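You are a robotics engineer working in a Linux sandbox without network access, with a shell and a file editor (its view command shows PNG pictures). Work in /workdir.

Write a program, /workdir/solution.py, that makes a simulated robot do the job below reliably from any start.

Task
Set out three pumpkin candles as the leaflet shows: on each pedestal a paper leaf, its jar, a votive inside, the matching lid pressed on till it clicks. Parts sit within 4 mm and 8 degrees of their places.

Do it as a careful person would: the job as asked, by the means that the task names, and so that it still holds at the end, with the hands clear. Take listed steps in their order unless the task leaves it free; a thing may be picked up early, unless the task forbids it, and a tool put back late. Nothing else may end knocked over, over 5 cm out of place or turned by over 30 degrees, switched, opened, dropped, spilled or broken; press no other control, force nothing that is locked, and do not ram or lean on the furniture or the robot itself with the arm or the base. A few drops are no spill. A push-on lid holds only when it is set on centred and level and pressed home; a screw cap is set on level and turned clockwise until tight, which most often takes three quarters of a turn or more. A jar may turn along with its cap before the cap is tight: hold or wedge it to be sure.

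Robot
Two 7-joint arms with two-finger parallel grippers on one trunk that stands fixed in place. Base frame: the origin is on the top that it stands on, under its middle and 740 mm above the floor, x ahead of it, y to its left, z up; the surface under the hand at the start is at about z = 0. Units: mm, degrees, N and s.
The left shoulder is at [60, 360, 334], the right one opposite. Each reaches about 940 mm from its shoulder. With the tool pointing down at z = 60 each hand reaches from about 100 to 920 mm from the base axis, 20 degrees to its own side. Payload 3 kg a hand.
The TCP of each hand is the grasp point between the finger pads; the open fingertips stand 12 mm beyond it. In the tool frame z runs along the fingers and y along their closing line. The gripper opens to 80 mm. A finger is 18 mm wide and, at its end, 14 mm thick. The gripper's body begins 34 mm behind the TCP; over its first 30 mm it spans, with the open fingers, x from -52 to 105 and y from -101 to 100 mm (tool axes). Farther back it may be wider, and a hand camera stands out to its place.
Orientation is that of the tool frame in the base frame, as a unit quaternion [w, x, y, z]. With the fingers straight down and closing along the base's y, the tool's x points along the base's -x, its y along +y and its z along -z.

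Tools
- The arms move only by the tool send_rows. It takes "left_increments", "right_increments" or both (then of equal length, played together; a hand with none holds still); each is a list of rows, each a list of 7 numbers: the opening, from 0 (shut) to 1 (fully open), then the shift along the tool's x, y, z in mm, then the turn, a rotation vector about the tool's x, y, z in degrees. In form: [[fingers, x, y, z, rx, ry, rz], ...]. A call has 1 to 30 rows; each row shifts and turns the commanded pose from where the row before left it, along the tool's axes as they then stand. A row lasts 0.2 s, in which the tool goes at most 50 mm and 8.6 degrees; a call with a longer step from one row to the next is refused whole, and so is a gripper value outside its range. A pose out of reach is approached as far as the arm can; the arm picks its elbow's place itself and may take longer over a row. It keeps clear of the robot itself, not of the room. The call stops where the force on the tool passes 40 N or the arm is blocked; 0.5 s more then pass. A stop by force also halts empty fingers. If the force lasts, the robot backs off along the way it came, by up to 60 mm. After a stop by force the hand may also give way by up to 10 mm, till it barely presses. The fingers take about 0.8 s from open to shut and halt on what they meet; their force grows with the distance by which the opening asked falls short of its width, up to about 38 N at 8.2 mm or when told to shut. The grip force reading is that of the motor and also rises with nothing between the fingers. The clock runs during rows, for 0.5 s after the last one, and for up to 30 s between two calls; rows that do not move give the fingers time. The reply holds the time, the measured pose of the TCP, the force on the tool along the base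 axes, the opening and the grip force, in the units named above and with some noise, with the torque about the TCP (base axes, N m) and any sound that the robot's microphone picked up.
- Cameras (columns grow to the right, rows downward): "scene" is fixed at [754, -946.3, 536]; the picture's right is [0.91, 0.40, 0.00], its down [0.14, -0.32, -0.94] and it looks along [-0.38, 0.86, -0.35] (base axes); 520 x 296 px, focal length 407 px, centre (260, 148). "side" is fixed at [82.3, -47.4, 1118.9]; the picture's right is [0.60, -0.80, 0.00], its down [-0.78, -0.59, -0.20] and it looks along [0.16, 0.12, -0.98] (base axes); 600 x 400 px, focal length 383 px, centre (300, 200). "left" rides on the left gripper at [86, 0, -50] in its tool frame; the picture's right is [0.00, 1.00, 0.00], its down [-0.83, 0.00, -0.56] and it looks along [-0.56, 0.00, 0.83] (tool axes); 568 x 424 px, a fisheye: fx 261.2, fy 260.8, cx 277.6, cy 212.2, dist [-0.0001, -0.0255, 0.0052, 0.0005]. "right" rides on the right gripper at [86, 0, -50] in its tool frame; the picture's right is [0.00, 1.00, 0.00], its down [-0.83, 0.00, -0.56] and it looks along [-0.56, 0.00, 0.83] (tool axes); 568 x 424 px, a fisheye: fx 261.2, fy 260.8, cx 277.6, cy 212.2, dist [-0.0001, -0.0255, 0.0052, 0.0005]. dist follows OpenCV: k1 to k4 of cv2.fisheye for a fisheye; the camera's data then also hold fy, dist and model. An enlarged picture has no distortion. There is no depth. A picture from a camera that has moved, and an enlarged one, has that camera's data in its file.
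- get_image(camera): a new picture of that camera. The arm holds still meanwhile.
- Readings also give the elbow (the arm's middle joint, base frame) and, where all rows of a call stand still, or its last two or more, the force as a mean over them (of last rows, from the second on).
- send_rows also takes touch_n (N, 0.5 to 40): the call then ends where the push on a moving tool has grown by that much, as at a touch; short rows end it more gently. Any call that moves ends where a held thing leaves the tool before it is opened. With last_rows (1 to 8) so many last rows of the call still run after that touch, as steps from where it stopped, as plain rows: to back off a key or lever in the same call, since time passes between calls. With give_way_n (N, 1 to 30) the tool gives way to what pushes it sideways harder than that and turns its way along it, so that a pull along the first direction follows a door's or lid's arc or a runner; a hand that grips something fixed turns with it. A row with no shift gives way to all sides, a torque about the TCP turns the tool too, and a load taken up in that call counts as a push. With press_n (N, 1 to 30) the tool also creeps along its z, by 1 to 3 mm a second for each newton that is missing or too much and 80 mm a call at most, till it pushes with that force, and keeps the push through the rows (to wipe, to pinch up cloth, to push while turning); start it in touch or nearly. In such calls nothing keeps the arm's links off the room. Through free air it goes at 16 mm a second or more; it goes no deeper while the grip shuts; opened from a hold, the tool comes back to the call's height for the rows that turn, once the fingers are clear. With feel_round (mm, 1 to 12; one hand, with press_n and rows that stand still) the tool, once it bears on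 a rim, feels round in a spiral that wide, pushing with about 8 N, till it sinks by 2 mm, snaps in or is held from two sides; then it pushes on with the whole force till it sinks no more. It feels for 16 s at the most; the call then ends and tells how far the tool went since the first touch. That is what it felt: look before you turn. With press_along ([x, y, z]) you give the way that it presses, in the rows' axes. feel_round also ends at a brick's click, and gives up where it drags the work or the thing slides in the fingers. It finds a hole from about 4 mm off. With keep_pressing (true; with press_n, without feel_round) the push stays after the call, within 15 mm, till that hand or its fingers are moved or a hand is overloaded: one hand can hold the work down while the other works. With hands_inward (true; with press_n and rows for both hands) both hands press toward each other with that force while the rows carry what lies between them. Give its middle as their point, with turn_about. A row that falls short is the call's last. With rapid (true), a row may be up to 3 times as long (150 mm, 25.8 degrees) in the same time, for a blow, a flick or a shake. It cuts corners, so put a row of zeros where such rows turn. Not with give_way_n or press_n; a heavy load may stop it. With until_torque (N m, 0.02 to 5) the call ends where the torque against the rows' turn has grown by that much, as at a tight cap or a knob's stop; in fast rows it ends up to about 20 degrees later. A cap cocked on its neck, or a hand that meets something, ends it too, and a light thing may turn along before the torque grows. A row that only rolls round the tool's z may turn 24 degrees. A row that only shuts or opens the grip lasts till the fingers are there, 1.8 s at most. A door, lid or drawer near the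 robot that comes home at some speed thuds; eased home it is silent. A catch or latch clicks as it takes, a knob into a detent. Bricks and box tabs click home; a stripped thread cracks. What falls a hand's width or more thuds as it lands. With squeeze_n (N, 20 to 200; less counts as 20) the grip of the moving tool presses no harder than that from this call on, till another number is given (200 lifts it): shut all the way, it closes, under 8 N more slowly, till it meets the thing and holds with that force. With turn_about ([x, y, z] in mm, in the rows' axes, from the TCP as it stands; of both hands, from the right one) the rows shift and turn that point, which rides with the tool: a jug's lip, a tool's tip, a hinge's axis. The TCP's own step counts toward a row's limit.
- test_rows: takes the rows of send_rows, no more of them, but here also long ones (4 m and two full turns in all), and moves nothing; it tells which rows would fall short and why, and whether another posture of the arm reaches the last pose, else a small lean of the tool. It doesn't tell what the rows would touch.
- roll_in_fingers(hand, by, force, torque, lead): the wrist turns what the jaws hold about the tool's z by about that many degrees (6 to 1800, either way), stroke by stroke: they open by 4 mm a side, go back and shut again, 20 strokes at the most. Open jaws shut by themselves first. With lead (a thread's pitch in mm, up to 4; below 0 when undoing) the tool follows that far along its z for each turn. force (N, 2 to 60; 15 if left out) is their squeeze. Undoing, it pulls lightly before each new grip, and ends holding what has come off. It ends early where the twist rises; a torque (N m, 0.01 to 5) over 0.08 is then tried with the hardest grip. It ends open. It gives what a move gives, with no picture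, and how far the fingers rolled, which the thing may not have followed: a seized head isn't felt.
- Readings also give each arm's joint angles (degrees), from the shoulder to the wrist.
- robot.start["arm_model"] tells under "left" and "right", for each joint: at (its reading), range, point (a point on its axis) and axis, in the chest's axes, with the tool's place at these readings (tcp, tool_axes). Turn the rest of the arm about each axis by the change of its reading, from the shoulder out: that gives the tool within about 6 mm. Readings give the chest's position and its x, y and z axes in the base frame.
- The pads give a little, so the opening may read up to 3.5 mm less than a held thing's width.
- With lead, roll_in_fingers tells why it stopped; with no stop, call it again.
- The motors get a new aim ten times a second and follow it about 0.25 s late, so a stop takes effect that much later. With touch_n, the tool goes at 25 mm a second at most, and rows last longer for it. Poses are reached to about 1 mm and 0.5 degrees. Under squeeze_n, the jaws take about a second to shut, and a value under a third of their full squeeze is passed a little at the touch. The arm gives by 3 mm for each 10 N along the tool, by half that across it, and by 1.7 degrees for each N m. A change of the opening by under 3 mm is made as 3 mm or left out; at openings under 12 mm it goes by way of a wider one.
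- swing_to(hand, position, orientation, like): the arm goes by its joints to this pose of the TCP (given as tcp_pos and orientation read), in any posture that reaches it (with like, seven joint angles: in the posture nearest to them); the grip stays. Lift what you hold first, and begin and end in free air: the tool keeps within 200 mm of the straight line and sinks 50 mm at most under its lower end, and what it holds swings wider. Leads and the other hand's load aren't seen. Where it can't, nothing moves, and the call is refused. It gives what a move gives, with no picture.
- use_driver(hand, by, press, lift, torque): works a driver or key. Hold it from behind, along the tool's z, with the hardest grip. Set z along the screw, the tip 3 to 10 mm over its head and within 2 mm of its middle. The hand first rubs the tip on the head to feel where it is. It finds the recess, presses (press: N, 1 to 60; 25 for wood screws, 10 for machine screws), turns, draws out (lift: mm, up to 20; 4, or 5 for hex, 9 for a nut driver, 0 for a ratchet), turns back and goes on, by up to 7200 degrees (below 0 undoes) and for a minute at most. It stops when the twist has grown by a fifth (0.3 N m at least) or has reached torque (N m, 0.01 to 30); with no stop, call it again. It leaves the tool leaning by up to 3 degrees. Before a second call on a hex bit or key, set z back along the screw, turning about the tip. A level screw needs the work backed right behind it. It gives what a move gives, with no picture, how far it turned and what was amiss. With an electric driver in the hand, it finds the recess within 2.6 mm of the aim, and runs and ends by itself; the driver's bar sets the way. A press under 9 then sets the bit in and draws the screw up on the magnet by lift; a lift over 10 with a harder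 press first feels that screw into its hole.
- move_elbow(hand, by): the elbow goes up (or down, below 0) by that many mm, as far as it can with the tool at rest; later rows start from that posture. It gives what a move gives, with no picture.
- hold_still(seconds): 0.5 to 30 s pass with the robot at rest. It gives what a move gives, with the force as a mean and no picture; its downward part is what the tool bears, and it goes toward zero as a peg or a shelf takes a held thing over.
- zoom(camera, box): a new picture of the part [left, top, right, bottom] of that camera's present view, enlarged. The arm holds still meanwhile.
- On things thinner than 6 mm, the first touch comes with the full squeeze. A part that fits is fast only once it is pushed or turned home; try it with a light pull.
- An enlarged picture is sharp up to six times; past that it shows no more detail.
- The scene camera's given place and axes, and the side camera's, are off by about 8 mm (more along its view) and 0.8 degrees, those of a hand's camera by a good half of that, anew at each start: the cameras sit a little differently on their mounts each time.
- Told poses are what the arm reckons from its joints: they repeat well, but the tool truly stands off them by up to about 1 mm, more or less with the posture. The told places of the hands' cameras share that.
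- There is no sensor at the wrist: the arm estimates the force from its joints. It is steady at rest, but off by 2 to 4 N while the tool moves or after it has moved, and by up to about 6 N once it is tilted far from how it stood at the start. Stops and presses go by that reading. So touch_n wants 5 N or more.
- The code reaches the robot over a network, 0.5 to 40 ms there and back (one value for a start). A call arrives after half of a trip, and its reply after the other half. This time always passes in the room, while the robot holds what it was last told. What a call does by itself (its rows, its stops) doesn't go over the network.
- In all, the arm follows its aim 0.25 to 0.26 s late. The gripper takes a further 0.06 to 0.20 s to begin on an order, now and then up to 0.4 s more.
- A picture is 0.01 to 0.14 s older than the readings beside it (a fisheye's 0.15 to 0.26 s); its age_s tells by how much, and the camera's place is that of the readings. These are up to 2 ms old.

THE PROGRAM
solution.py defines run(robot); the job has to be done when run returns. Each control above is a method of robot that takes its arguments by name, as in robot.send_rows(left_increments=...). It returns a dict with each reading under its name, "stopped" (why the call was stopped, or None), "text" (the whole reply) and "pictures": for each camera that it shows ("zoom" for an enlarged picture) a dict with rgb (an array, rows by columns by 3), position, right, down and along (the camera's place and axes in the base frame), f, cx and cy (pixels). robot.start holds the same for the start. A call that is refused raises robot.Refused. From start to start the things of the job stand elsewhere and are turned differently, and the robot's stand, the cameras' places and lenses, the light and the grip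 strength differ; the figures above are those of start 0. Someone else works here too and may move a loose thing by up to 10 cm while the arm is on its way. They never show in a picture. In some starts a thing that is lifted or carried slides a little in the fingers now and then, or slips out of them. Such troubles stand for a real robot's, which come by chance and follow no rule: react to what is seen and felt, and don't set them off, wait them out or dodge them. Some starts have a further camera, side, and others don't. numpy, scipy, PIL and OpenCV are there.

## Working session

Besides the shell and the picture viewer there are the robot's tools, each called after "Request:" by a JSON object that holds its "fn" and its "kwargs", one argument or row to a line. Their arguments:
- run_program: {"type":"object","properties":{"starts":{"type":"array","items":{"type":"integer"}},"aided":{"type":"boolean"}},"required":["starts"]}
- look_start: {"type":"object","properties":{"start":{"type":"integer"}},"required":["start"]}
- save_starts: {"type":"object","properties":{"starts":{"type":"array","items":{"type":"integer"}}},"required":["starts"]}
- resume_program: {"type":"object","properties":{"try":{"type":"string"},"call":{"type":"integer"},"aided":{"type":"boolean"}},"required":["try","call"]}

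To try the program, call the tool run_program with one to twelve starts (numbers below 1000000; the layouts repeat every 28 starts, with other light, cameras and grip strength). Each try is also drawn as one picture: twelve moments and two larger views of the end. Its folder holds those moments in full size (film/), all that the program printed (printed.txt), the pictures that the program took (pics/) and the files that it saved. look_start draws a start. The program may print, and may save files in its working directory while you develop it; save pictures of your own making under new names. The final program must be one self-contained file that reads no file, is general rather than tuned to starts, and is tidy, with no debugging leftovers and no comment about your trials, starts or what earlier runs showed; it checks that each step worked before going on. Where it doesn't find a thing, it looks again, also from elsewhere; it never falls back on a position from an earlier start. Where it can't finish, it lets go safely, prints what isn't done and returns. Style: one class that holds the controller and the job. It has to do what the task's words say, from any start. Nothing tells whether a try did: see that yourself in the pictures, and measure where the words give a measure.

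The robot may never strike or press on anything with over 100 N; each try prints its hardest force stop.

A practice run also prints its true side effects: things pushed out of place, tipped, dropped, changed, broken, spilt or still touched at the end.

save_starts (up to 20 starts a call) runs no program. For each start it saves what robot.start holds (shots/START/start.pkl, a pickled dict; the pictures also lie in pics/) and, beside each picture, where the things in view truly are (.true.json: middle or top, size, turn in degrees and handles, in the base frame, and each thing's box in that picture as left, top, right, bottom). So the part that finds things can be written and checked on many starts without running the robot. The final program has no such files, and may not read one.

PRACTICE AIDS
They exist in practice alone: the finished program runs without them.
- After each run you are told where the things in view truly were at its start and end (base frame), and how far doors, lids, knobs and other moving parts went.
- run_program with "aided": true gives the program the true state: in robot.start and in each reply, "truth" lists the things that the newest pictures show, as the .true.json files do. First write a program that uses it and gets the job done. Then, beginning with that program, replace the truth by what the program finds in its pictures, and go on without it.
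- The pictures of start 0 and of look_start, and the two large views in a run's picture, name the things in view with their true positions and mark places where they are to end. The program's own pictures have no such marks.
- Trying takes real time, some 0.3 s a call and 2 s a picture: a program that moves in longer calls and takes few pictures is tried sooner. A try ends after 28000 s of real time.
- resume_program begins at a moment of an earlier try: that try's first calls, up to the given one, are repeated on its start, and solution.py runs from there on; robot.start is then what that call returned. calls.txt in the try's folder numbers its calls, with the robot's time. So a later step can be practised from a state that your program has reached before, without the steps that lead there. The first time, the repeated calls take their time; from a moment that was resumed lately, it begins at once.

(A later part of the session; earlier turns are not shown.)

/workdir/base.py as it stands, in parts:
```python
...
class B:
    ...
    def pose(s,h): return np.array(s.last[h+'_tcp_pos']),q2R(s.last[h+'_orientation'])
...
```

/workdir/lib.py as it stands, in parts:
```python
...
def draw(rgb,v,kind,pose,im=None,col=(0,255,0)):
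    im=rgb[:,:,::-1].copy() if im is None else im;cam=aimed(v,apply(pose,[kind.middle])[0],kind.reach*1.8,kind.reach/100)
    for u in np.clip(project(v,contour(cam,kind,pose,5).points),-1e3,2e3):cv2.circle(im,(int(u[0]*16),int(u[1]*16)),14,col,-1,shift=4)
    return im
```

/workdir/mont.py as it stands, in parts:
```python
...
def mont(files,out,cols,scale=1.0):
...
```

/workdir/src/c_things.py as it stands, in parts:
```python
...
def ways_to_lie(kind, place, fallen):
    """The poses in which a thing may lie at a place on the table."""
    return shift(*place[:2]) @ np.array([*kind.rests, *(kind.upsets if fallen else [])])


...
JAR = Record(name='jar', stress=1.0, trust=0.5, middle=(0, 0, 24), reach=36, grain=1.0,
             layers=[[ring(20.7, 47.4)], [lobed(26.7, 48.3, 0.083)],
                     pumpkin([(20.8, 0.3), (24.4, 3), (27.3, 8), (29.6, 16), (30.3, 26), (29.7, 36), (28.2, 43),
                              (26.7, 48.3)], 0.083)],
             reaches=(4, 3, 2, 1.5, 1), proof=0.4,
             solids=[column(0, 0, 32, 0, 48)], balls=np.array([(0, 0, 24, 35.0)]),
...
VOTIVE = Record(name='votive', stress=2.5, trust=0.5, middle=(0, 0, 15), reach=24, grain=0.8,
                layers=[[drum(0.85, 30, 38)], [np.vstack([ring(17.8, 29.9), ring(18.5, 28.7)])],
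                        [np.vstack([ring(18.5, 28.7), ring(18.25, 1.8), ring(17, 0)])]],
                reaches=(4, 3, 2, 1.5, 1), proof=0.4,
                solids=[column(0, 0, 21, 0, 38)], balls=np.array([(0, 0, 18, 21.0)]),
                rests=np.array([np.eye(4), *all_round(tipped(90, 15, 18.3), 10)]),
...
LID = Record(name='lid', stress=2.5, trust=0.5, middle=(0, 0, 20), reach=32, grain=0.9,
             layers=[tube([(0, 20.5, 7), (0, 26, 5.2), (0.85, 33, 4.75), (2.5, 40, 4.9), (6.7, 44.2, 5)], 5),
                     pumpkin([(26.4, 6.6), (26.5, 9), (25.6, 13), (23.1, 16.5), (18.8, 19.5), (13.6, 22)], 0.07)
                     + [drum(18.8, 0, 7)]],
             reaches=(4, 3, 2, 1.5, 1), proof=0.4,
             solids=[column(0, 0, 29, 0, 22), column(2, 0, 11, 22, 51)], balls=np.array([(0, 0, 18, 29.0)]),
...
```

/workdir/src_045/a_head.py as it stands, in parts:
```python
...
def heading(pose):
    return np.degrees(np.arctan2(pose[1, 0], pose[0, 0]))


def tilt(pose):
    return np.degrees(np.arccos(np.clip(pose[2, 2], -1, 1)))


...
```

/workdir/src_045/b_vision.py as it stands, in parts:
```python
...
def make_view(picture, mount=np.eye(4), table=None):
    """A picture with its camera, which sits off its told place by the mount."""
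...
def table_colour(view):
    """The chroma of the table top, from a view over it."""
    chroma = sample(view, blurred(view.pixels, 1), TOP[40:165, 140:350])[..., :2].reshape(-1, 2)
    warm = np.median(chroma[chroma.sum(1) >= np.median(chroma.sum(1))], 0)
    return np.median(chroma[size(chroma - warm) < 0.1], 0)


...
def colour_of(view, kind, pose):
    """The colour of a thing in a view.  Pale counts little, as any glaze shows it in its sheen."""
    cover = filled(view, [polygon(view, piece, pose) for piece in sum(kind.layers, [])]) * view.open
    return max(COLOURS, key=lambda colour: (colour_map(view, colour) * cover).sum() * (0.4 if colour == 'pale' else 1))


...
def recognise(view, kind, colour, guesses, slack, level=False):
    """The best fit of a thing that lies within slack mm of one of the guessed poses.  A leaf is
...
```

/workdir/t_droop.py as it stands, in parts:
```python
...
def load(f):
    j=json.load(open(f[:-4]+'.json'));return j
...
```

View /workdir/runs/045_start2024/film.png

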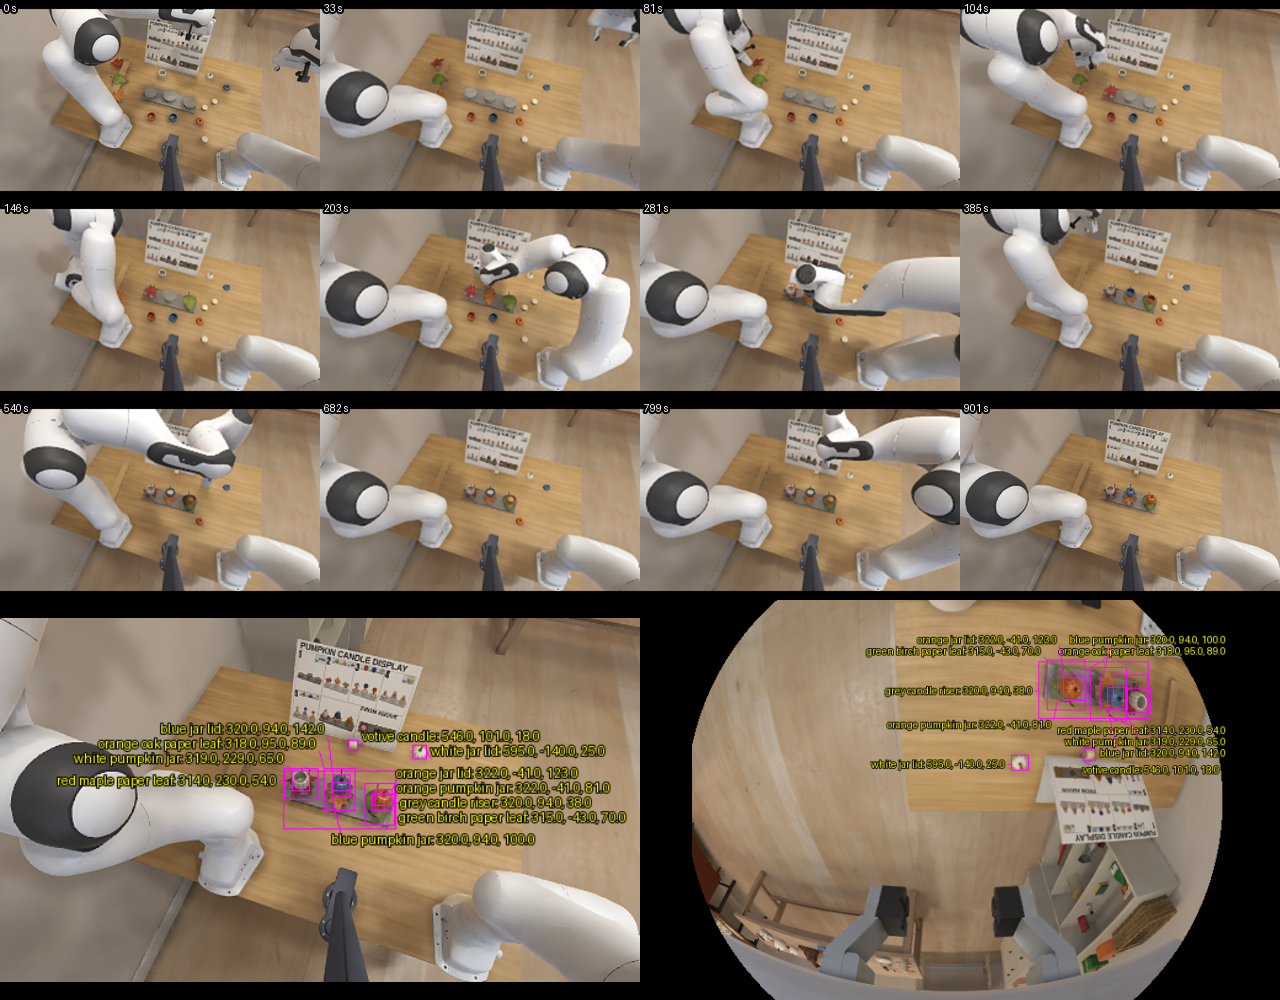

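```bash
cd /workdir; d=runs/045_start2024; sed -n 1,12p $d/calls.txt | cut -c1-200; sed -n 300,571p $d/calls.txt | cut -c1-110 | awk '{print}' | head -130; ls $d/pics | tail -40 | tr '\n' ' '; cat dev_tail.py; cat s_drop.py; cat s_over.py
```

```text
1 0.9 s send_rows
2 1.9 s send_rows
3 3.6 s swing_to
4 5.9 s swing_to
5 7.0 s hold_still
6 7.0 s get_image
7 8.3 s swing_to
8 10.4 s swing_to
9 11.4 s hold_still
10 11.4 s get_image
11 15.7 s swing_to
12 16.7 s hold_still
300 394.2 s swing_to
301 395.3 s hold_still
302 395.3 s get_image
303 399.3 s swing_to
304 401.3 s swing_to
305 402.5 s swing_to
306 403.6 s swing_to
307 405.3 s swing_to
308 406.2 s swing_to
309 407.3 s swing_to
310 408.6 s swing_to
311 409.5 s swing_to
312 410.6 s swing_to
313 411.6 s hold_still
314 411.6 s get_image
315 411.9 s zoom
316 415.5 s swing_to
317 418.0 s swing_to
318 419.7 s swing_to
319 421.4 s swing_to
320 423.2 s swing_to
321 424.2 s hold_still
322 424.2 s get_image
323 424.5 s zoom
324 427.6 s swing_to
325 430.2 s swing_to
326 431.2 s hold_still
327 431.2 s get_image
328 433.9 s send_rows
329 436.6 s swing_to
330 439.2 s swing_to
331 440.9 s swing_to
332 442.0 s hold_still
333 442.0 s zoom
334 442.2 s test_rows
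335 445.1 s send_rows
336 446.6 s send_rows
337 447.5 s send_rows
338 449.2 s send_rows
339 450.7 s send_rows
340 452.7 s swing_to
341 453.7 s hold_still
342 453.7 s zoom
343 454.2 s zoom
344 454.6 s test_rows
345 457.5 s send_rows
346 458.9 s send_rows
347 460.2 s send_rows
348 461.2 s send_rows
349 462.7 s send_rows
350 464.1 s swing_to
351 465.1 s hold_still
352 465.1 s get_image
353 465.3 s zoom
354 467.6 s swing_to
355 468.6 s hold_still
356 468.6 s get_image
357 468.9 s zoom
358 470.0 s zoom
359 471.2 s zoom
360 474.4 s send_rows
361 475.8 s swing_to
362 476.8 s hold_still
363 476.8 s zoom
364 477.0 s test_rows
365 479.9 s send_rows
366 481.4 s send_rows
367 482.3 s send_rows
368 484.0 s send_rows
369 485.5 s send_rows
370 487.5 s swing_to
371 488.5 s hold_still
372 488.5 s zoom
373 489.0 s zoom
374 489.2 s test_rows
375 492.1 s send_rows
376 493.6 s send_rows
377 494.9 s send_rows
378 496.0 s send_rows
379 497.5 s send_rows
380 498.6 s swing_to
381 499.6 s hold_still
382 499.6 s get_image
383 499.7 s zoom
384 505.7 s swing_to
385 506.7 s hold_still
386 506.7 s get_image
387 509.1 s swing_to
388 510.1 s hold_still
389 510.1 s get_image
390 510.3 s zoom
391 511.5 s zoom
392 512.6 s zoom
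393 515.9 s send_rows
394 540.3 s swing_to
395 543.0 s swing_to
396 544.0 s send_rows
397 553.7 s swing_to
398 554.9 s swing_to
399 555.8 s send_rows
400 557.6 s send_rows
401 558.3 s send_rows
402 559.9 s swing_to
403 562.4 s swing_to
404 563.2 s send_rows
405 585.9 s swing_to
406 587.4 s send_rows
407 597.6 s swing_to
408 598.9 s swing_to
409 600.2 s swing_to
410 601.2 s send_rows
411 602.1 s send_rows
412 603.0 s send_rows
413 603.7 s send_rows
414 604.6 s swing_to
415 607.1 s swing_to
416 607.8 s send_rows
417 633.3 s swing_to
418 634.9 s send_rows
419 658.0 s swing_to
420 659.6 s send_rows
421 681.8 s swing_to
422 683.2 s send_rows
423 687.5 s swing_to
424 688.6 s swing_to
425 689.5 s send_rows
426 690.4 s send_rows
427 692.0 s send_rows
428 693.2 s send_rows
429 694.9 s swing_to
554_right.json 554_right.png 555_zoom.json 555_zoom.png 562_zoom.json 562_zoom.png 572_zoom.json 572_zoom.png 573_zoom.json 573_zoom.png 584_left.json 584_left.png 585_zoom.json 585_zoom.png 586_zoom.json 586_zoom.png 593_zoom.json 593_zoom.png 603_zoom.json 603_zoom.png 604_zoom.json 604_zoom.png 615_right.json 615_right.png 616_zoom.json 616_zoom.png 617_zoom.json 617_zoom.png 620_right.json 620_right.png 621_zoom.json 621_zoom.png 622_zoom.json 622_zoom.png 625_right.json 625_right.png 626_zoom.json 626_zoom.png 627_zoom.json 627_zoom.png 

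import pickle, time, traceback, copy
class Tap:
    def __init__(s, robot):
        s.robot, s.start, s.Refused = robot, robot.start, robot.Refused; s.log = []; s.keep('start', {}, robot.start)
    def keep(s, name, k, r):
        s.log.append((name, k, {**r, 'pictures': {c: {a: b for a, b in p.items() if a != 'rgb'} for c, p in r.get('pictures', {}).items()}} if isinstance(r, dict) else str(r)))
    def __getattr__(s, name):
        def call(**k):
            try: r = getattr(s.robot, name)(**k)
            except s.Refused as e: s.keep(name, k, e); raise
            s.keep(name, k, r); return r
        return call
EVENTS = []
def snap(c):
    T = [c.riser, c.leaflet] + c.parts
    ix = lambda t: next((i for i, o in enumerate(T) if o is t), None)
    return copy.deepcopy(dict(n=len(c.robot.log), cpu=time.process_time(), wall=c.wall, active=c.active.name,
        things=[{k: v for k, v in vars(t).items() if k not in ('kind', 'pedestal', 'shunned', 'hold', 'rests')} for t in T],
        arms=[{**{k: v for k, v in vars(a).items() if k not in ('lens', 'load')}, 'load': ix(a.load)} for a in c.arms]))
def traced(name):
    f = getattr(CandleSetter, name)
    def g(c, *a, **k):
        T = [c.riser, c.leaflet] + c.parts
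        def enc(x):
            for i, o in enumerate(T):
                if o is x: return ('T', i)
            for i, o in enumerate(c.arms):
                if o is x: return ('A', i)
            return copy.deepcopy(x) if isinstance(x, (np.ndarray, int, float, str)) else None
        e = dict(name=name, args=[enc(x) for x in a], kw={n: enc(x) for n, x in k.items()}, before=snap(c)); EVENTS.append(e)
        try: r = f(c, *a, **k); e['result'] = enc(r); return r
        except RuntimeError as x: e['error'] = str(x); raise
        finally: e['after'] = snap(c)
    setattr(CandleSetter, name, g)
for _n in ('find_at', 'measure_grip', 'measure_support', 'calibrate', 'scan', 'find_fixtures', 'advance', 'pick', 'place', 'descend', 'press', 'plan', 'plan_righting', 'see_riser', 'seek', 'drag', 'judge', 'inspect', 'nudge', 'check'):
    if hasattr(CandleSetter, _n): traced(_n)
def run(robot):
    tap = Tap(robot)
    try:
        CandleSetter(tap).run()
        if 'truth' in robot.start:
            for cam in ('scene', 'left', 'right'): tap.get_image(camera=cam)
    except Exception: print(traceback.format_exc()[-900:])
    finally: pickle.dump((tap.log, EVENTS), open('log.pkl', 'wb'))
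def true_of(c, tap, part, near):
    r = tap.get_image(camera=c.active.name); w = {'pale': 'white'}.get(part.colour, part.colour)
    T = [t for t in r['truth'] if (t['name'].startswith(w) and t['name'].endswith(part.kind.name)) or (part.kind is VOTIVE and 'votive' in t['name'])]
    return min(T, key=lambda t: size(np.array(t['centre']) - near), default=None)
def topple(c, tap, part, rng, turn):
    c.seek([part], 4); G = part.kind.hold.sets[0]
    pts = np.vstack(sum(part.kind.layers, []))
    S, _ = c.spots(part, np.eye(4)); S = S[rng.choice(len(S), 900)]
    P = S @ spin(Y, rng.uniform(*turn, 900)) @ spin(Z, rng.uniform(0, 360, 900)) @ shift(z=-20)
    P = shift(z=1 - apply(P, pts)[..., 2].min(-1)) @ P
    ch = []
    for arm in c.arms:
        ks = np.flatnonzero((G.stance == 7) | (G.stance == 9))
        t, b = c.reach(arm, part, part.pose @ G.grips[ks], G.grips[ks])
        for j in np.argsort(t + 0.3 * G.cost[ks] - 3 * (G.stance[ks] > 5))[:8]:
            if np.isfinite(t[j]):
                g = G.grips[ks[j]]; l = c.reach(arm, part, P @ g, g)[0].min(); ch.append((t[j] + l + rng.uniform(0, 2), arm, g, b[j]))
    cost, arm, g, b = min(ch, key=lambda x: x[0])
    if np.isinf(cost): raise RuntimeError('cannot topple')
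    c.pick(arm, part, g, b)
    cost, begin = c.reach(arm, part, P @ arm.grip, arm.grip); k = cost.argmin()
    c.go_over(arm, part, P[k] @ arm.grip, begin[k])
    contact, up = c.descend(arm, part, P[k] @ arm.grip)
    c.glide(arm, [contact], 2, touch_n=6)
    arm.load = None; c.set_fingers(arm, 80); c.call('hold_still', seconds=1); c.glide(arm, up)
    mid = P[k][:3, 3] * [1, 1, 0] + [0, 0, 15]
    c.go_and_see(c.arms, mid, lookouts(mid, 300, (20,))); t = true_of(c, tap, part, mid)
    print('laid', c.describe(part), round(tilt(P[k])), t and (t['centre'], t['tilt']))
    c.lose(part, shift(*mid))
def scenario(c, tap):
    rng = np.random.default_rng(int(abs(tap.start['left_tcp_pos'][0]) * 10))
    c.survey(SURVEYING); c.seek(c.parts, 10)
    c.raised = [leaf.pose[:3, 3] for leaf in c.parts[:3] if leaf.pose is not None]
    level = int(ARGS[0])
    for part in c.parts[3 * level:3 * level + 3]:
        if not c.attempt('topple', topple, c, tap, part, rng, (84, 91)):
            if c.active.load: c.attempt('down', c.put_down, c.active, None)
            continue
        for n in range(6):
            if not c.attempt('seek', c.seek, [part], 4) or part.pose is None: print('not found'); break
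            t = true_of(c, tap, part, part.pose[:3, 3])
            print(' seen', middle_of(part.kind, part.pose).round(), round(tilt(part.pose)), t and (t['centre'], t['tilt']))
            if tilt(part.pose) < 20: break
            c.attempt('right', c.advance, part, True)
            if c.active.load: c.attempt('down', c.put_down, c.active, None)
def true_of(c, tap, part, near):
    r = tap.get_image(camera=c.active.name); w = {'pale': 'white'}.get(part.colour, part.colour)
    T = [t for t in r['truth'] if (t['name'].startswith(w) and t['name'].endswith(part.kind.name)) or (part.kind is VOTIVE and 'votive' in t['name'])]
    return min(T, key=lambda t: size(np.array(t['centre']) - near), default=None)
def turn_to(c, tap, part, T, rng, near=None):
    kind = part.kind; h = kind.middle[2]
    body = np.vstack(sum(kind.layers[1:], [])); E = tipped(T, h, 0); E = shift(z=-apply(E, body)[:, 2].min()) @ E
    S, extra = c.spots(part, E); extra = extra + rng.uniform(0, 3, len(extra)); ch = []
    hh = (h + 2 if T < 120 else h - 4)
    G = (shift(z=hh) @ spin(Z, 18) @ spin(Y, np.arange(-60, 240, 5))[:, None] @ all_round(DOWN, 180) @ shift(z=-2)).reshape(-1, 4, 4)
    part.hold = kind.righting
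    for arm, grip in product(c.arms, G):
        if (E @ grip)[2, 2] > -0.4: continue
        grips = kind.turns @ grip; con = part.pose @ grips
        takes, begin = c.reach(arm, part, con, grips); takes = takes + np.where(np.abs(con[:, 2, 1]) > 0.33, np.inf, 0)
        if np.isfinite(takes.min()):
            k = takes.argmin(); ch.append((takes[k] + c.reach(arm, part, S @ grip, grip)[0].min(), arm, grips[k], begin[k], S @ inv(kind.turns[k])))
    cost, arm, g, b, P = min(ch, key=lambda x: x[0], default=(np.inf,) * 5)
    if np.isinf(cost): raise RuntimeError('cannot turn')
    c.pick(arm, part, g, b)
    cost, begin = c.reach(arm, part, P @ arm.grip, arm.grip); k = (cost + extra).argmin()
    c.go_over(arm, part, P[k] @ arm.grip, begin[k])
    contact, up = c.descend(arm, part, P[k] @ arm.grip)
    c.glide(arm, [shift(z=-2) @ contact], 2, touch_n=6)
    arm.load = None; c.set_fingers(arm, 80); c.call('hold_still', seconds=1); c.glide(arm, up)
    mid = middle_of(kind, P[k]); part.hold = kind.hold
    c.go_and_see(c.arms, mid, lookouts(mid, 300, (20,))); t = true_of(c, tap, part, mid)
    print('laid', c.describe(part), t and t['tilt'], end=' ')
    c.lose(part, shift(*mid))
def seen(c, tap, part):
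    if not c.attempt('seek', c.seek, [part], 4) or part.pose is None: print('not found'); return False
    t = true_of(c, tap, part, part.pose[:3, 3])
    print('seen', round(tilt(part.pose))); return True
def scenario(c, tap):
    rng = np.random.default_rng(int(abs(tap.start['left_tcp_pos'][0]) * 10))
    c.survey(SURVEYING); c.seek(c.parts, 10)
    c.raised = [leaf.pose[:3, 3] for leaf in c.parts[:3] if leaf.pose is not None]
    for level in map(int, ARGS[0]):
      for part in c.parts[3 * level:3 * level + 3][:int(ARGS[1])]:
        for T in (78, 150 + 6 * rng.integers(2))[:1 + (rng.uniform() < 0.75)]:
            if part.pose is None: break
            for n in range(3):
                if part.pose is None or tilt(part.pose) > 150 or c.attempt('turn', turn_to, c, tap, part, T, rng): break
                if c.active.load: c.attempt('down', c.put_down, c.active, None)
                c.seek([part], 4)
            seen(c, tap, part)
    print('job'); rng.uniform() < 0.4 and c.prepare(); c.work(); c.park(c.active); print('undone', [c.describe(p) for p in c.parts if not p.done])
    for cam in ('scene', 'left', 'right'): tap.get_image(camera=cam)
```

```bash
cd /workdir; cat mont.py; d=runs/045_start2024; ls $d/pics/*.png | awk -F/ '{print $NF}' | sort -n | tr '\n' ' ' | cut -c 900-; sed -n 255,300p $d/calls.txt | tr '\n' ';'; echo; sed -n 430,571p $d/calls.txt | tr '\n' ';'
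```

```text
import sys,cv2,numpy as np
def mont(files,out,cols,scale=1.0):
    ims=[cv2.imread(f) if isinstance(f,str) else f for f in files]
    ims=[i for i in ims if i is not None]
    ims=[cv2.resize(i,None,fx=scale,fy=scale,interpolation=cv2.INTER_CUBIC if scale>1 else cv2.INTER_AREA) for i in ims]
    H=max(i.shape[0] for i in ims);W=max(i.shape[1] for i in ims)
    rows=(len(ims)+cols-1)//cols
    M=np.zeros((rows*H,cols*W,3),np.uint8)
    for k,i in enumerate(ims):
        r,c=divmod(k,cols);M[r*H:r*H+i.shape[0],c*W:c*W+i.shape[1]]=i
    cv2.imwrite(out,M)
if __name__=='__main__':
    mont(sys.argv[4:],sys.argv[1],int(sys.argv[2]),float(sys.argv[3]))
00_right.png 301_zoom.png 311_right.png 312_zoom.png 317_left.png 322_left.png 323_zoom.png 324_zoom.png 325_zoom.png 328_left.png 331_left.png 336_left.png 339_left.png 343_left.png 356_left.png 357_zoom.png 364_right.png 365_zoom.png 370_left.png 376_zoom.png 386_zoom.png 387_zoom.png 396_left.png 397_zoom.png 400_left.png 401_zoom.png 402_zoom.png 403_zoom.png 408_zoom.png 417_zoom.png 418_zoom.png 427_left.png 428_zoom.png 432_left.png 435_left.png 436_zoom.png 437_zoom.png 438_zoom.png 500_zoom.png 504_left.png 510_left.png 511_zoom.png 515_left.png 519_left.png 525_right.png 526_zoom.png 529_right.png 530_zoom.png 533_right.png 534_zoom.png 537_right.png 538_zoom.png 541_right.png 542_zoom.png 545_right.png 546_zoom.png 550_right.png 551_zoom.png 554_right.png 555_zoom.png 562_zoom.png 572_zoom.png 573_zoom.png 584_left.png 585_zoom.png 586_zoom.png 593_zoom.png 603_zoom.png 604_zoom.png 615_right.png 616_zoom.png 617_zoom.png 620_right.png 621_zoom.png 622_zoom.png 625_right.png 626_zoom.png 627_zoom.png 
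255 329.1 s swing_to;256 331.7 s swing_to;257 332.7 s hold_still;258 332.7 s get_image;259 334.5 s swing_to;260 336.5 s swing_to;261 338.3 s swing_to;262 339.4 s hold_still;263 339.4 s get_image;264 339.6 s zoom;265 343.1 s swing_to;266 344.2 s send_rows;267 345.3 s send_rows;268 346.4 s send_rows;269 347.6 s send_rows;270 349.2 s send_rows;271 350.2 s hold_still;272 350.2 s get_image;273 350.5 s zoom;274 353.9 s swing_to;275 356.0 s swing_to;276 358.4 s swing_to;277 359.5 s hold_still;278 359.5 s get_image;279 362.3 s swing_to;280 364.6 s swing_to;281 365.6 s hold_still;282 365.6 s get_image;283 365.9 s zoom;284 367.0 s zoom;285 368.2 s zoom;286 375.9 s swing_to;287 376.9 s hold_still;288 376.9 s get_image;289 379.1 s swing_to;290 380.1 s hold_still;291 380.1 s get_image;292 381.5 s swing_to;293 384.0 s swing_to;294 385.0 s hold_still;295 385.0 s get_image;296 387.1 s swing_to;297 388.2 s hold_still;298 388.2 s get_image;299 391.5 s swing_to;300 394.2 s swing_to;
430 697.8 s swing_to;431 698.5 s send_rows;432 705.5 s swing_to;433 706.6 s swing_to;434 707.8 s swing_to;435 708.8 s swing_to;436 709.8 s swing_to;437 711.3 s swing_to;438 713.8 s swing_to;439 715.0 s swing_to;440 716.2 s swing_to;441 717.1 s swing_to;442 718.1 s swing_to;443 718.9 s swing_to;444 719.9 s swing_to;445 720.9 s hold_still;446 720.9 s zoom;447 726.1 s swing_to;448 728.2 s swing_to;449 729.2 s hold_still;450 729.2 s get_image;451 731.4 s swing_to;452 732.8 s swing_to;453 734.0 s swing_to;454 735.4 s swing_to;455 736.4 s hold_still;456 736.4 s get_image;457 736.7 s zoom;458 740.2 s swing_to;459 742.4 s swing_to;460 743.5 s hold_still;461 743.5 s get_image;462 746.1 s swing_to;463 747.6 s swing_to;464 748.7 s hold_still;465 748.7 s get_image;466 750.9 s swing_to;467 753.2 s swing_to;468 755.0 s swing_to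;469 756.1 s hold_still;470 756.1 s get_image;471 756.3 s zoom;472 759.9 s swing_to;473 760.9 s hold_still;474 760.9 s get_image;475 761.2 s zoom;476 769.3 s swing_to;477 770.3 s hold_still;478 770.4 s get_image;479 770.6 s zoom;480 777.0 s swing_to;481 778.0 s hold_still;482 778.0 s get_image;483 778.3 s zoom;484 784.3 s swing_to;485 785.3 s hold_still;486 785.3 s get_image;487 785.6 s zoom;488 791.5 s swing_to;489 792.5 s hold_still;490 792.6 s get_image;491 792.9 s zoom;492 798.8 s swing_to;493 799.8 s hold_still;494 799.9 s get_image;495 800.1 s zoom;496 806.7 s swing_to;497 807.7 s hold_still;498 807.7 s get_image;499 808.0 s zoom;500 811.7 s swing_to;501 813.2 s swing_to;502 814.5 s send_rows;503 817.5 s swing_to;504 820.3 s swing_to;505 821.3 s hold_still;506 821.3 s zoom;507 821.7 s test_rows;508 824.6 s send_rows;509 826.1 s send_rows;510 827.0 s send_rows;511 828.1 s send_rows;512 829.8 s send_rows;513 834.1 s swing_to;514 835.0 s swing_to;515 836.1 s hold_still;516 836.1 s zoom;517 836.5 s zoom;518 836.8 s test_rows;519 839.7 s send_rows;520 841.1 s send_rows;521 842.8 s send_rows;522 845.0 s send_rows;523 846.9 s send_rows;524 848.6 s send_rows;525 850.1 s swing_to;526 851.2 s hold_still;527 851.2 s get_image;528 851.3 s zoom;529 851.7 s zoom;530 854.2 s swing_to;531 855.7 s swing_to;532 857.2 s send_rows;533 859.0 s swing_to;534 860.7 s swing_to;535 861.7 s hold_still;536 861.7 s zoom;537 862.1 s test_rows;538 865.0 s send_rows;539 866.5 s send_rows;540 867.4 s send_rows;541 868.5 s send_rows;542 870.0 s send_rows;543 871.8 s swing_to;544 874.1 s swing_to;545 875.1 s hold_still;546 875.1 s zoom;547 875.6 s zoom;548 875.9 s test_rows;549 878.8 s send_rows;550 880.2 s send_rows;551 882.1 s send_rows;552 884.2 s send_rows;553 885.8 s send_rows;554 887.3 s send_rows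;555 888.9 s swing_to;556 889.9 s hold_still;557 890.0 s get_image;558 890.1 s zoom;559 890.5 s zoom;560 892.2 s swing_to;561 893.2 s hold_still;562 893.2 s get_image;563 893.4 s zoom;564 893.7 s zoom;565 895.2 s swing_to;566 896.2 s hold_still;567 896.2 s get_image;568 896.3 s zoom;569 896.8 s zoom;570 899.2 s swing_to;571 900.7 s swing_to;
```

```bash
cd /workdir; p=runs/045_start2024/pics; python mont.py v/m1.png 4 0.55 $p/311_right.png $p/312_zoom.png $p/322_left.png $p/323_zoom.png $p/435_left.png $p/436_zoom.png $p/437_zoom.png $p/438_zoom.png $p/500_zoom.png $p/510_left.png $p/511_zoom.png $p/529_right.png $p/530_zoom.png $p/533_right.png $p/534_zoom.png $p/555_zoom.png
```

```text
(no output)
```

View /workdir/v/m1.png

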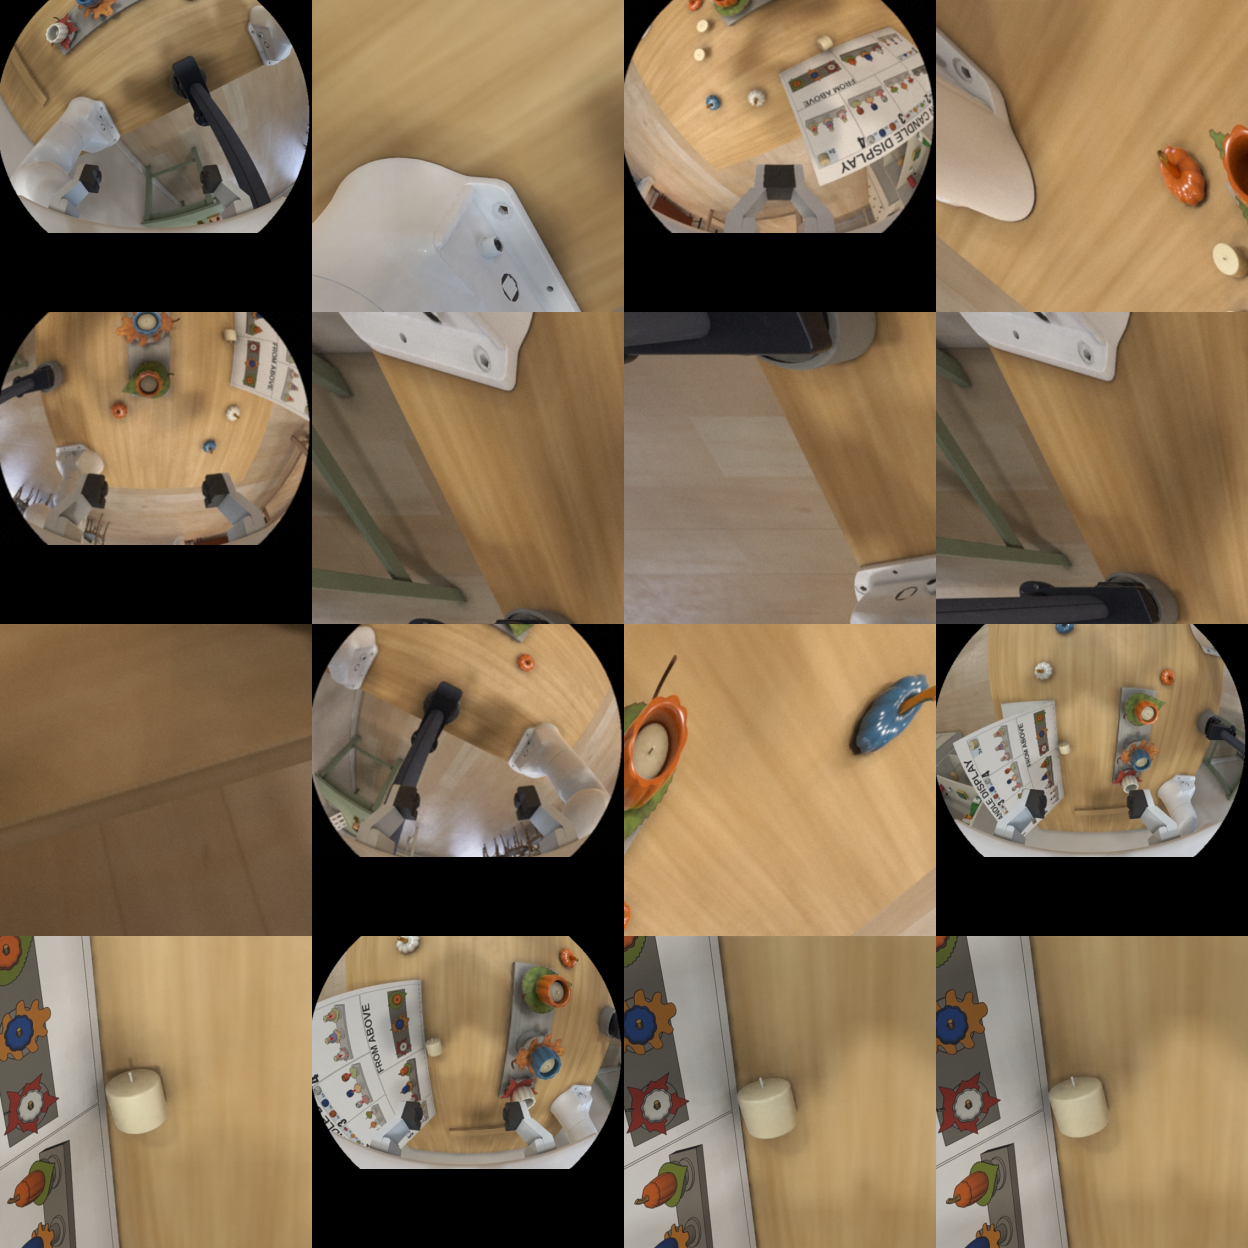

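```bash
cd /workdir; cat t_slips.py; cat lib.py | head -40; cat t_regr.py; nproc; cat runs/045_start2024/pics/437_zoom.json
```

```text
from rp import *
ims=[]
for d in sorted(glob.glob('runs/*')):
    if not os.path.exists(d+'/log.pkl') or not os.path.exists(d+'/printed.txt') or 'slipped' not in open(d+'/printed.txt').read(): continue
    R=Run(d)
    for e in R.events:
        if e['name'] in('pick','place') and 'slipped' in e.get('error',''):
            i=e['after']['n']-1; n,k,r=R.log[i]; h=k.get('hand') or ('left' if 'left_increments' in k else 'right')
            a=e['before']['arms'][h=='right']; ix=a['load'] if e['name']=='place' else e['args'][1][1]
            was=e['before']['things'][ix]['pose']
            s=next((x for x in R.events if x['name']=='scan' and x['before']['n']>=i and x['after']['things'][ix]['pose'] is not None),None)
            p=s and s['after']['things'][ix]['pose']
            print(d[5:],['-','-','leaf','jar','votive','lid'][(ix-2)//3+2],i,'z',r[h+'_tcp_pos'][2],'w',r[h+'_gripper_width'],None if p is None else (round(tilt(p)),round(size(p[:2,3]-np.array(r[h+'_tcp_pos'][:2])))))
import time,sys,glob,pickle,json
SRC=''.join(open(f'/workdir/src/{n}.py').read() for n in('a_head','b_vision','c_things','d_arm','e_job'))
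exec(compile(SRC,'/workdir/v/all.py','exec'));open('/workdir/v/all.py','w').write(SRC)
np.set_printoptions(suppress=True,precision=1,linewidth=200)
from mont import mont
def kind_of(n):
    col={'white':'pale','votive':'pale','grey':'pale','candle':'pale'}.get(n.split()[0],n.split()[0]);w=n.split()[-1]
    if w=='rest':return None,None
    return {'jar':JAR,'lid':LID,'candle':VOTIVE,'riser':RISER,'leaflet':LEAFLET}.get(w) or {'red':MAPLE,'orange':OAK,'green':BIRCH}[col],col
def draw(rgb,v,kind,pose,im=None,col=(0,255,0)):
    im=rgb[:,:,::-1].copy() if im is None else im;cam=aimed(v,apply(pose,[kind.middle])[0],kind.reach*1.8,kind.reach/100)
    for u in np.clip(project(v,contour(cam,kind,pose,5).points),-1e3,2e3):cv2.circle(im,(int(u[0]*16),int(u[1]*16)),14,col,-1,shift=4)
    return im
"""replay all scans / find_at / measure_grip of logged runs with the present code; print differences"""
from rp import *
from multiprocessing import Pool
NAMES=sys.argv[1].split(',')
def one(d):
    R=Run(d);out=[];n=0
    for e in R.events:
        if e['name'] not in NAMES or 'error' in e:continue
        c=R.setter(e['before']);a=R.args(c,e);i=e['after']['n'];n+=1
        if e['name']=='scan':
            # zooms are looked up by where they aim, as the blobs tried may differ
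            Zs=[j for j in range(e['before']['n'],i) if R.log[j][0] in('zoom','get_image')]
            class P:
                Refused=Refused
                def hold_still(s,**k):return next(R.reply(j) for j in range(e['before']['n'],i) if R.log[j][0]=='hold_still')
                def get_image(s,**k):return R.reply(Zs[0])
                def zoom(s,camera,box):
                    j=min((j for j in Zs if R.log[j][0]=='zoom'),key=lambda j:size(np.subtract(R.log[j][1]['box'],box)),default=None)
                    if j is None or size(np.subtract(R.log[j][1]['box'],box))>20:return {'pictures':{'zoom':R.reply(Zs[0])['pictures'][camera]}}
                    return R.reply(j)
            c.robot=P()
        try:res=getattr(c,e['name'])(*a,**e['kw'])
        except Exception as x:out.append(f'  err {d[5:]} {i} {x!r}');continue
        f=lambda t,P:None if P is None else (middle_of(t.kind,P).round(),round(tilt(P)))
        def differ(t,p,q,tol):
            if p is None or q is None:return (p is None)!=(q is None)
            s=step_between(nearest(p@t.kind.turns,q),q);return size(middle_of(t.kind,p)-middle_of(t.kind,q))>tol or (abs(tilt(p)-tilt(q)) if t.kind is VOTIVE or tilt(p)>45 else size(s[3:]))>3*tol
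        def tr(t,P):
            x=R.truth(i,t,P) if P is not None else None;return x and (x['centre'],x['tilt'])
        if e['name']=='scan':
            for t,b in list(zip(c.T,e['after']['things']))[2:]:
                if differ(t,t.pose,b['pose'],3):out.append(f"scan {d[5:]} {i} {nm(t)} new {f(t,t.pose)} old {f(t,b['pose'])} true {tr(t,t.pose if t.pose is not None else b['pose'])}")
        elif e['name']=='find_at':
            if differ(a[1],res,e.get('result'),1):out.append(f"find {d[5:]} {i} {nm(a[1])} new {f(a[1],res)} old {f(a[1],e.get('result'))} true {tr(a[1],a[2])}")
        else:
            old=e['after']['arms'][a[0].name=='right']['grip']
            if size(step_between(old,a[0].grip))>1 or res!=e.get('result',res):out.append(f"grip {d[5:]} {i} {nm(a[0].load)} {res} {step_between(old,a[0].grip)}")
    return '\n'.join(out+[f'{d[5:]} {n}'])
if __name__=='__main__':
    for s in Pool(2).imap(one,sorted(sum((glob.glob(f'runs/{a}*') for a in sys.argv[2:]),[]))):print(s,flush=True)
2
{"position": [333.2, 31.1, 414.5], "right": [1.0, 0.0007, 0.0006], "down": [0.0003, -0.8738, 0.4864], "along": [0.0009, -0.4864, -0.8738], "f": 753.1, "cx": 1030.8, "cy": 347.3, "age_s": 0.166}
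```

```bash
cd /workdir; for d in runs/0{29,30,32,34,38,39,40,41,42,43,44,45}_*; do n=$(grep -c "slipped" $d/printed.txt); if [ $n -gt 0 ]; then echo "$d: $(grep slipped $d/printed.txt | cut -d: -f1 | tr '\n' ',')"; fi; done
```

```text
runs/029_start205: orange lid,
runs/029_start206: votive for the white jar,
runs/029_start213: votive for the white jar,
runs/030_start246: votive for the white jar,
runs/030_start251: blue lid,
runs/034_start1269: votive for the blue jar,
runs/040_start1414: orange leaf,
runs/040_start1417: orange jar,
runs/043_start1307: votive for the blue jar,
runs/044_start1420: green leaf,
runs/044_start1422: votive for the orange jar,
runs/044_start1425: orange lid,blue lid,
runs/045_start2016: white jar,orange leaf,blue jar,
runs/045_start2021: blue jar,votive for the blue jar,
runs/045_start2024: votive for the white jar,
```

```bash
cd /workdir; timeout 500 python t_slips.py 2>&1 | tail -40; cat > t_ghost.py <<'E'
from lib import *
d='runs/045_start2024/pics/'
def pic(n):
    j=json.load(open(d+n+'.json'));j['rgb']=cv2.imread(d+n+'.png')[:,:,::-1];return j
import os
first=sorted([f for f in os.listdir(d) if f.endswith('left.png') and not f.startswith('000')])[0][:-4]
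tab=table_colour(make_view(pic(first)))
ims=[]
for n in ('436_zoom','437_zoom','438_zoom','500_zoom'):
    p=pic(n);v=make_view(p,table=tab)
    h,w=v.shape;ray=v.pose[:3,:3]@np.array([(w/2-v.centre[0])/v.f[0],(h/2-v.centre[1])/v.f[1],1]);spot=v.pose[:3,3]+ray*(20-v.pose[2,3])/ray[2]
    for k in (JAR,VOTIVE,LID):
        r=recognise(v,k,'pale',ways_to_lie(k,spot,True),26);print(n,spot.round(),k.name,r.pose[:3,3].round(),round(tilt(r.pose)),round(r.quality,2),round(r.shown,2),round(r.evidence),round(r.balance),colour_of(v,k,r.pose))
        if k is VOTIVE:ims.append(draw(p['rgb'],v,k,r.pose))
mont(ims,'v/m1.png',4,0.6)
E
python t_ghost.py
```

```text
013_start60 lid 433 z 105.7 w 0.0 (0, 0)
014_start103 leaf 348 z 113.2 w 0.0 (0, 47)
015_start47 votive 389 z 108.7 w 18.7 (0, 12)
015_start47 lid 557 z 116.9 w 0.0 (0, 14)
025_start162 votive 284 z 138.5 w 0.0 (0, 10)
026_start168 jar 211 z 120.2 w 41.7 (0, 13)
027_start193 jar 149 z 99.4 w 48.1 (0, 17)
027_start193 votive 293 z 94.0 w 20.0 (0, 9)
027_start193 votive 351 z 94.0 w 25.9 (0, 11)
027_start194 lid 371 z 126.8 w 0.0 (0, 37)
029_start205 lid 385 z 101.8 w 0.0 (0, 6)
029_start206 votive 378 z 105.1 w 11.8 (0, 14)
029_start213 votive 248 z 90.5 w 24.5 (0, 15)
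030_start246 votive 260 z 120.6 w 16.2 (0, 11)
030_start251 lid 412 z 98.5 w 0.0 (0, 5)
034_start1269 votive 305 z 114.4 w 22.9 (0, 11)
040_start1414 leaf 114 z 109.3 w 0.0 (0, 45)
040_start1417 jar 64 z 119.7 w 40.3 (91, 103)
043_start1307 votive 778 z 168.8 w 0.0 (180, 60)
044_start1420 leaf 113 z 111.2 w 0.0 (0, 39)
044_start1422 votive 320 z 105.4 w 15.4 (0, 3)
044_start1425 lid 386 z 109.4 w 0.0 (0, 3)
044_start1425 lid 426 z 98.5 w 0.0 (0, 6)
436_zoom [-16. 211.  20.] jar [-47. 224.  26.] 81 0.29 1.0 -14 -95 pale
436_zoom [-16. 211.  20.] votive [-55. 239.  33.] 151 0.23 1.0 -16 -70 pale
436_zoom [-16. 211.  20.] lid [-63. 225.  28.] 128 0.22 1.0 -33 -141 pale
437_zoom [ -94. -147.   20.] jar [ -73. -120.   26.] 84 0.36 1.0 3 -61 pale
437_zoom [ -94. -147.   20.] votive [ -89. -120.   19.] 92 0.34 1.0 -2 -56 pale
437_zoom [ -94. -147.   20.] lid [ -88. -116.   29.] 130 0.25 1.0 -18 -88 pale
438_zoom [  1. 192.  20.] jar [-20. 215.  27.] 87 0.22 1.0 -29 -124 pale
438_zoom [  1. 192.  20.] votive [-27. 187.  34.] 149 0.27 1.0 -10 -58 pale
438_zoom [  1. 192.  20.] lid [-14. 190.  29.] 128 0.29 1.0 -18 -126 red
500_zoom [-85.  73.  20.] jar [-88.  96.  27.] 73 0.81 0.6 101 137 red
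500_zoom [-85.  73.  20.] votive [-119.   74.   14.] 93 0.5 1.0 27 1 red
500_zoom [-85.  73.  20.] lid [-117.  111.   28.] 129 0.49 0.55 18 -1 red
```

```bash
cd /workdir; cat runs/045_start2021/printed.txt; python - <<'E'
import re
L=open('runs/045_start2021/calls.txt').read().split('\n')
print(len(L));print(' '.join(l.split()[0]+':'+l.split()[-1][:6] for l in L[400:] if l))
E
ls runs/045_start2021/pics/*.png | awk -F/ '{print $NF}' | sed 's/.png//' | sort -n | tail -50 | tr '\n' ' '
```

```text
blue jar: it slipped out of the fingers
votive for the blue jar: it slipped out of the fingers
blue lid: it lies otherwise than it seemed
blue lid: it lies otherwise than it seemed
blue lid: it lies otherwise than it seemed
blue lid: it lies otherwise than it seemed
All three candles are set out.
523
401:send_r 402:send_r 403:send_r 404:send_r 405:send_r 406:swing_ 407:hold_s 408:zoom 409:zoom 410:test_r 411:send_r 412:send_r 413:send_r 414:send_r 415:send_r 416:send_r 417:swing_ 418:hold_s 419:get_im 420:zoom 421:zoom 422:swing_ 423:swing_ 424:send_r 425:swing_ 426:swing_ 427:hold_s 428:zoom 429:test_r 430:send_r 431:send_r 432:send_r 433:send_r 434:send_r 435:swing_ 436:hold_s 437:zoom 438:zoom 439:test_r 440:send_r 441:send_r 442:send_r 443:send_r 444:send_r 445:send_r 446:swing_ 447:hold_s 448:get_im 449:zoom 450:zoom 451:swing_ 452:send_r 453:swing_ 454:swing_ 455:hold_s 456:zoom 457:swing_ 458:swing_ 459:send_r 460:swing_ 461:swing_ 462:hold_s 463:zoom 464:swing_ 465:swing_ 466:send_r 467:swing_ 468:swing_ 469:hold_s 470:zoom 471:swing_ 472:swing_ 473:send_r 474:swing_ 475:swing_ 476:hold_s 477:zoom 478:swing_ 479:swing_ 480:send_r 481:swing_ 482:swing_ 483:hold_s 484:zoom 485:test_r 486:send_r 487:send_r 488:send_r 489:send_r 490:send_r 491:swing_ 492:hold_s 493:zoom 494:zoom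 495:test_r 496:send_r 497:send_r 498:send_r 499:send_r 500:send_r 501:send_r 502:swing_ 503:hold_s 504:get_im 505:zoom 506:zoom 507:swing_ 508:hold_s 509:get_im 510:zoom 511:zoom 512:swing_ 513:hold_s 514:get_im 515:zoom 516:zoom 517:swing_ 518:hold_s 519:get_im 520:zoom 521:zoom 522:swing_
339_zoom 346_zoom 357_zoom 358_zoom 367_left 368_zoom 375_zoom 384_zoom 385_zoom 395_right 396_zoom 403_zoom 412_left 413_zoom 418_zoom 427_zoom 428_zoom 438_left 439_zoom 443_zoom 452_zoom 453_zoom 464_left 465_zoom 466_zoom 473_zoom 482_zoom 483_zoom 494_right 495_zoom 496_zoom 502_zoom 510_zoom 517_zoom 524_zoom 532_zoom 541_zoom 542_zoom 552_left 553_zoom 554_zoom 558_left 559_zoom 560_zoom 563_left 564_zoom 565_zoom 568_left 569_zoom 570_zoom 
```

```bash
cd /workdir; p=runs/045_start2021/pics; python mont.py v/m1.png 5 0.45 $p/502_zoom.png $p/510_zoom.png $p/517_zoom.png $p/524_zoom.png $p/532_zoom.png; cat > t_b.py <<'E'
from lib import *
d='runs/045_start2021/pics/'
def pic(n):
    j=json.load(open(d+n+'.json'));j['rgb']=cv2.imread(d+n+'.png')[:,:,::-1];return j
import os
first=sorted([f for f in os.listdir(d) if f.endswith('left.png') and not f.startswith('000')])[0][:-4]
tab=table_colour(make_view(pic(first)))
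ims=[]
for n in ('502_zoom','510_zoom','517_zoom','524_zoom','532_zoom'):
    p=pic(n);v=make_view(p,table=tab)
    h,w=v.shape;ray=v.pose[:3,:3]@np.array([(w/2-v.centre[0])/v.f[0],(h/2-v.centre[1])/v.f[1],1]);spot=v.pose[:3,3]+ray*(20-v.pose[2,3])/ray[2]
    r=recognise(v,LID,'blue',ways_to_lie(LID,spot,False),26);print(n,spot.round(),r.pose[:3,3].round(),round(heading(r.pose)),round(r.quality,2),round(r.shown,2),round(r.evidence),round(r.balance),p['position'])
    ims.append(draw(p['rgb'],v,LID,r.pose))
mont(ims,'v/m1.png',3,0.75)
E
python t_b.py
```

```text
502_zoom [108. -24.  20.] [101. -21.   0.] -39 0.53 1.0 62 23 [221.9, -59.8, 134.5]
510_zoom [110. -17.  20.] [108. -21.  -0.] -23 0.55 1.0 68 33 [218.6, 31.2, 134.4]
517_zoom [109. -23.  20.] [100. -21.   0.] -36 0.54 1.0 66 29 [223.7, -56.7, 134.6]
524_zoom [111. -22.  20.] [106. -23.  -0.] -24 0.52 1.0 59 15 [226.3, -46.7, 134.5]
532_zoom [110. -23.  20.] [101. -20.   0.] -39 0.52 1.0 55 10 [222.8, -57.9, 135.2]
```

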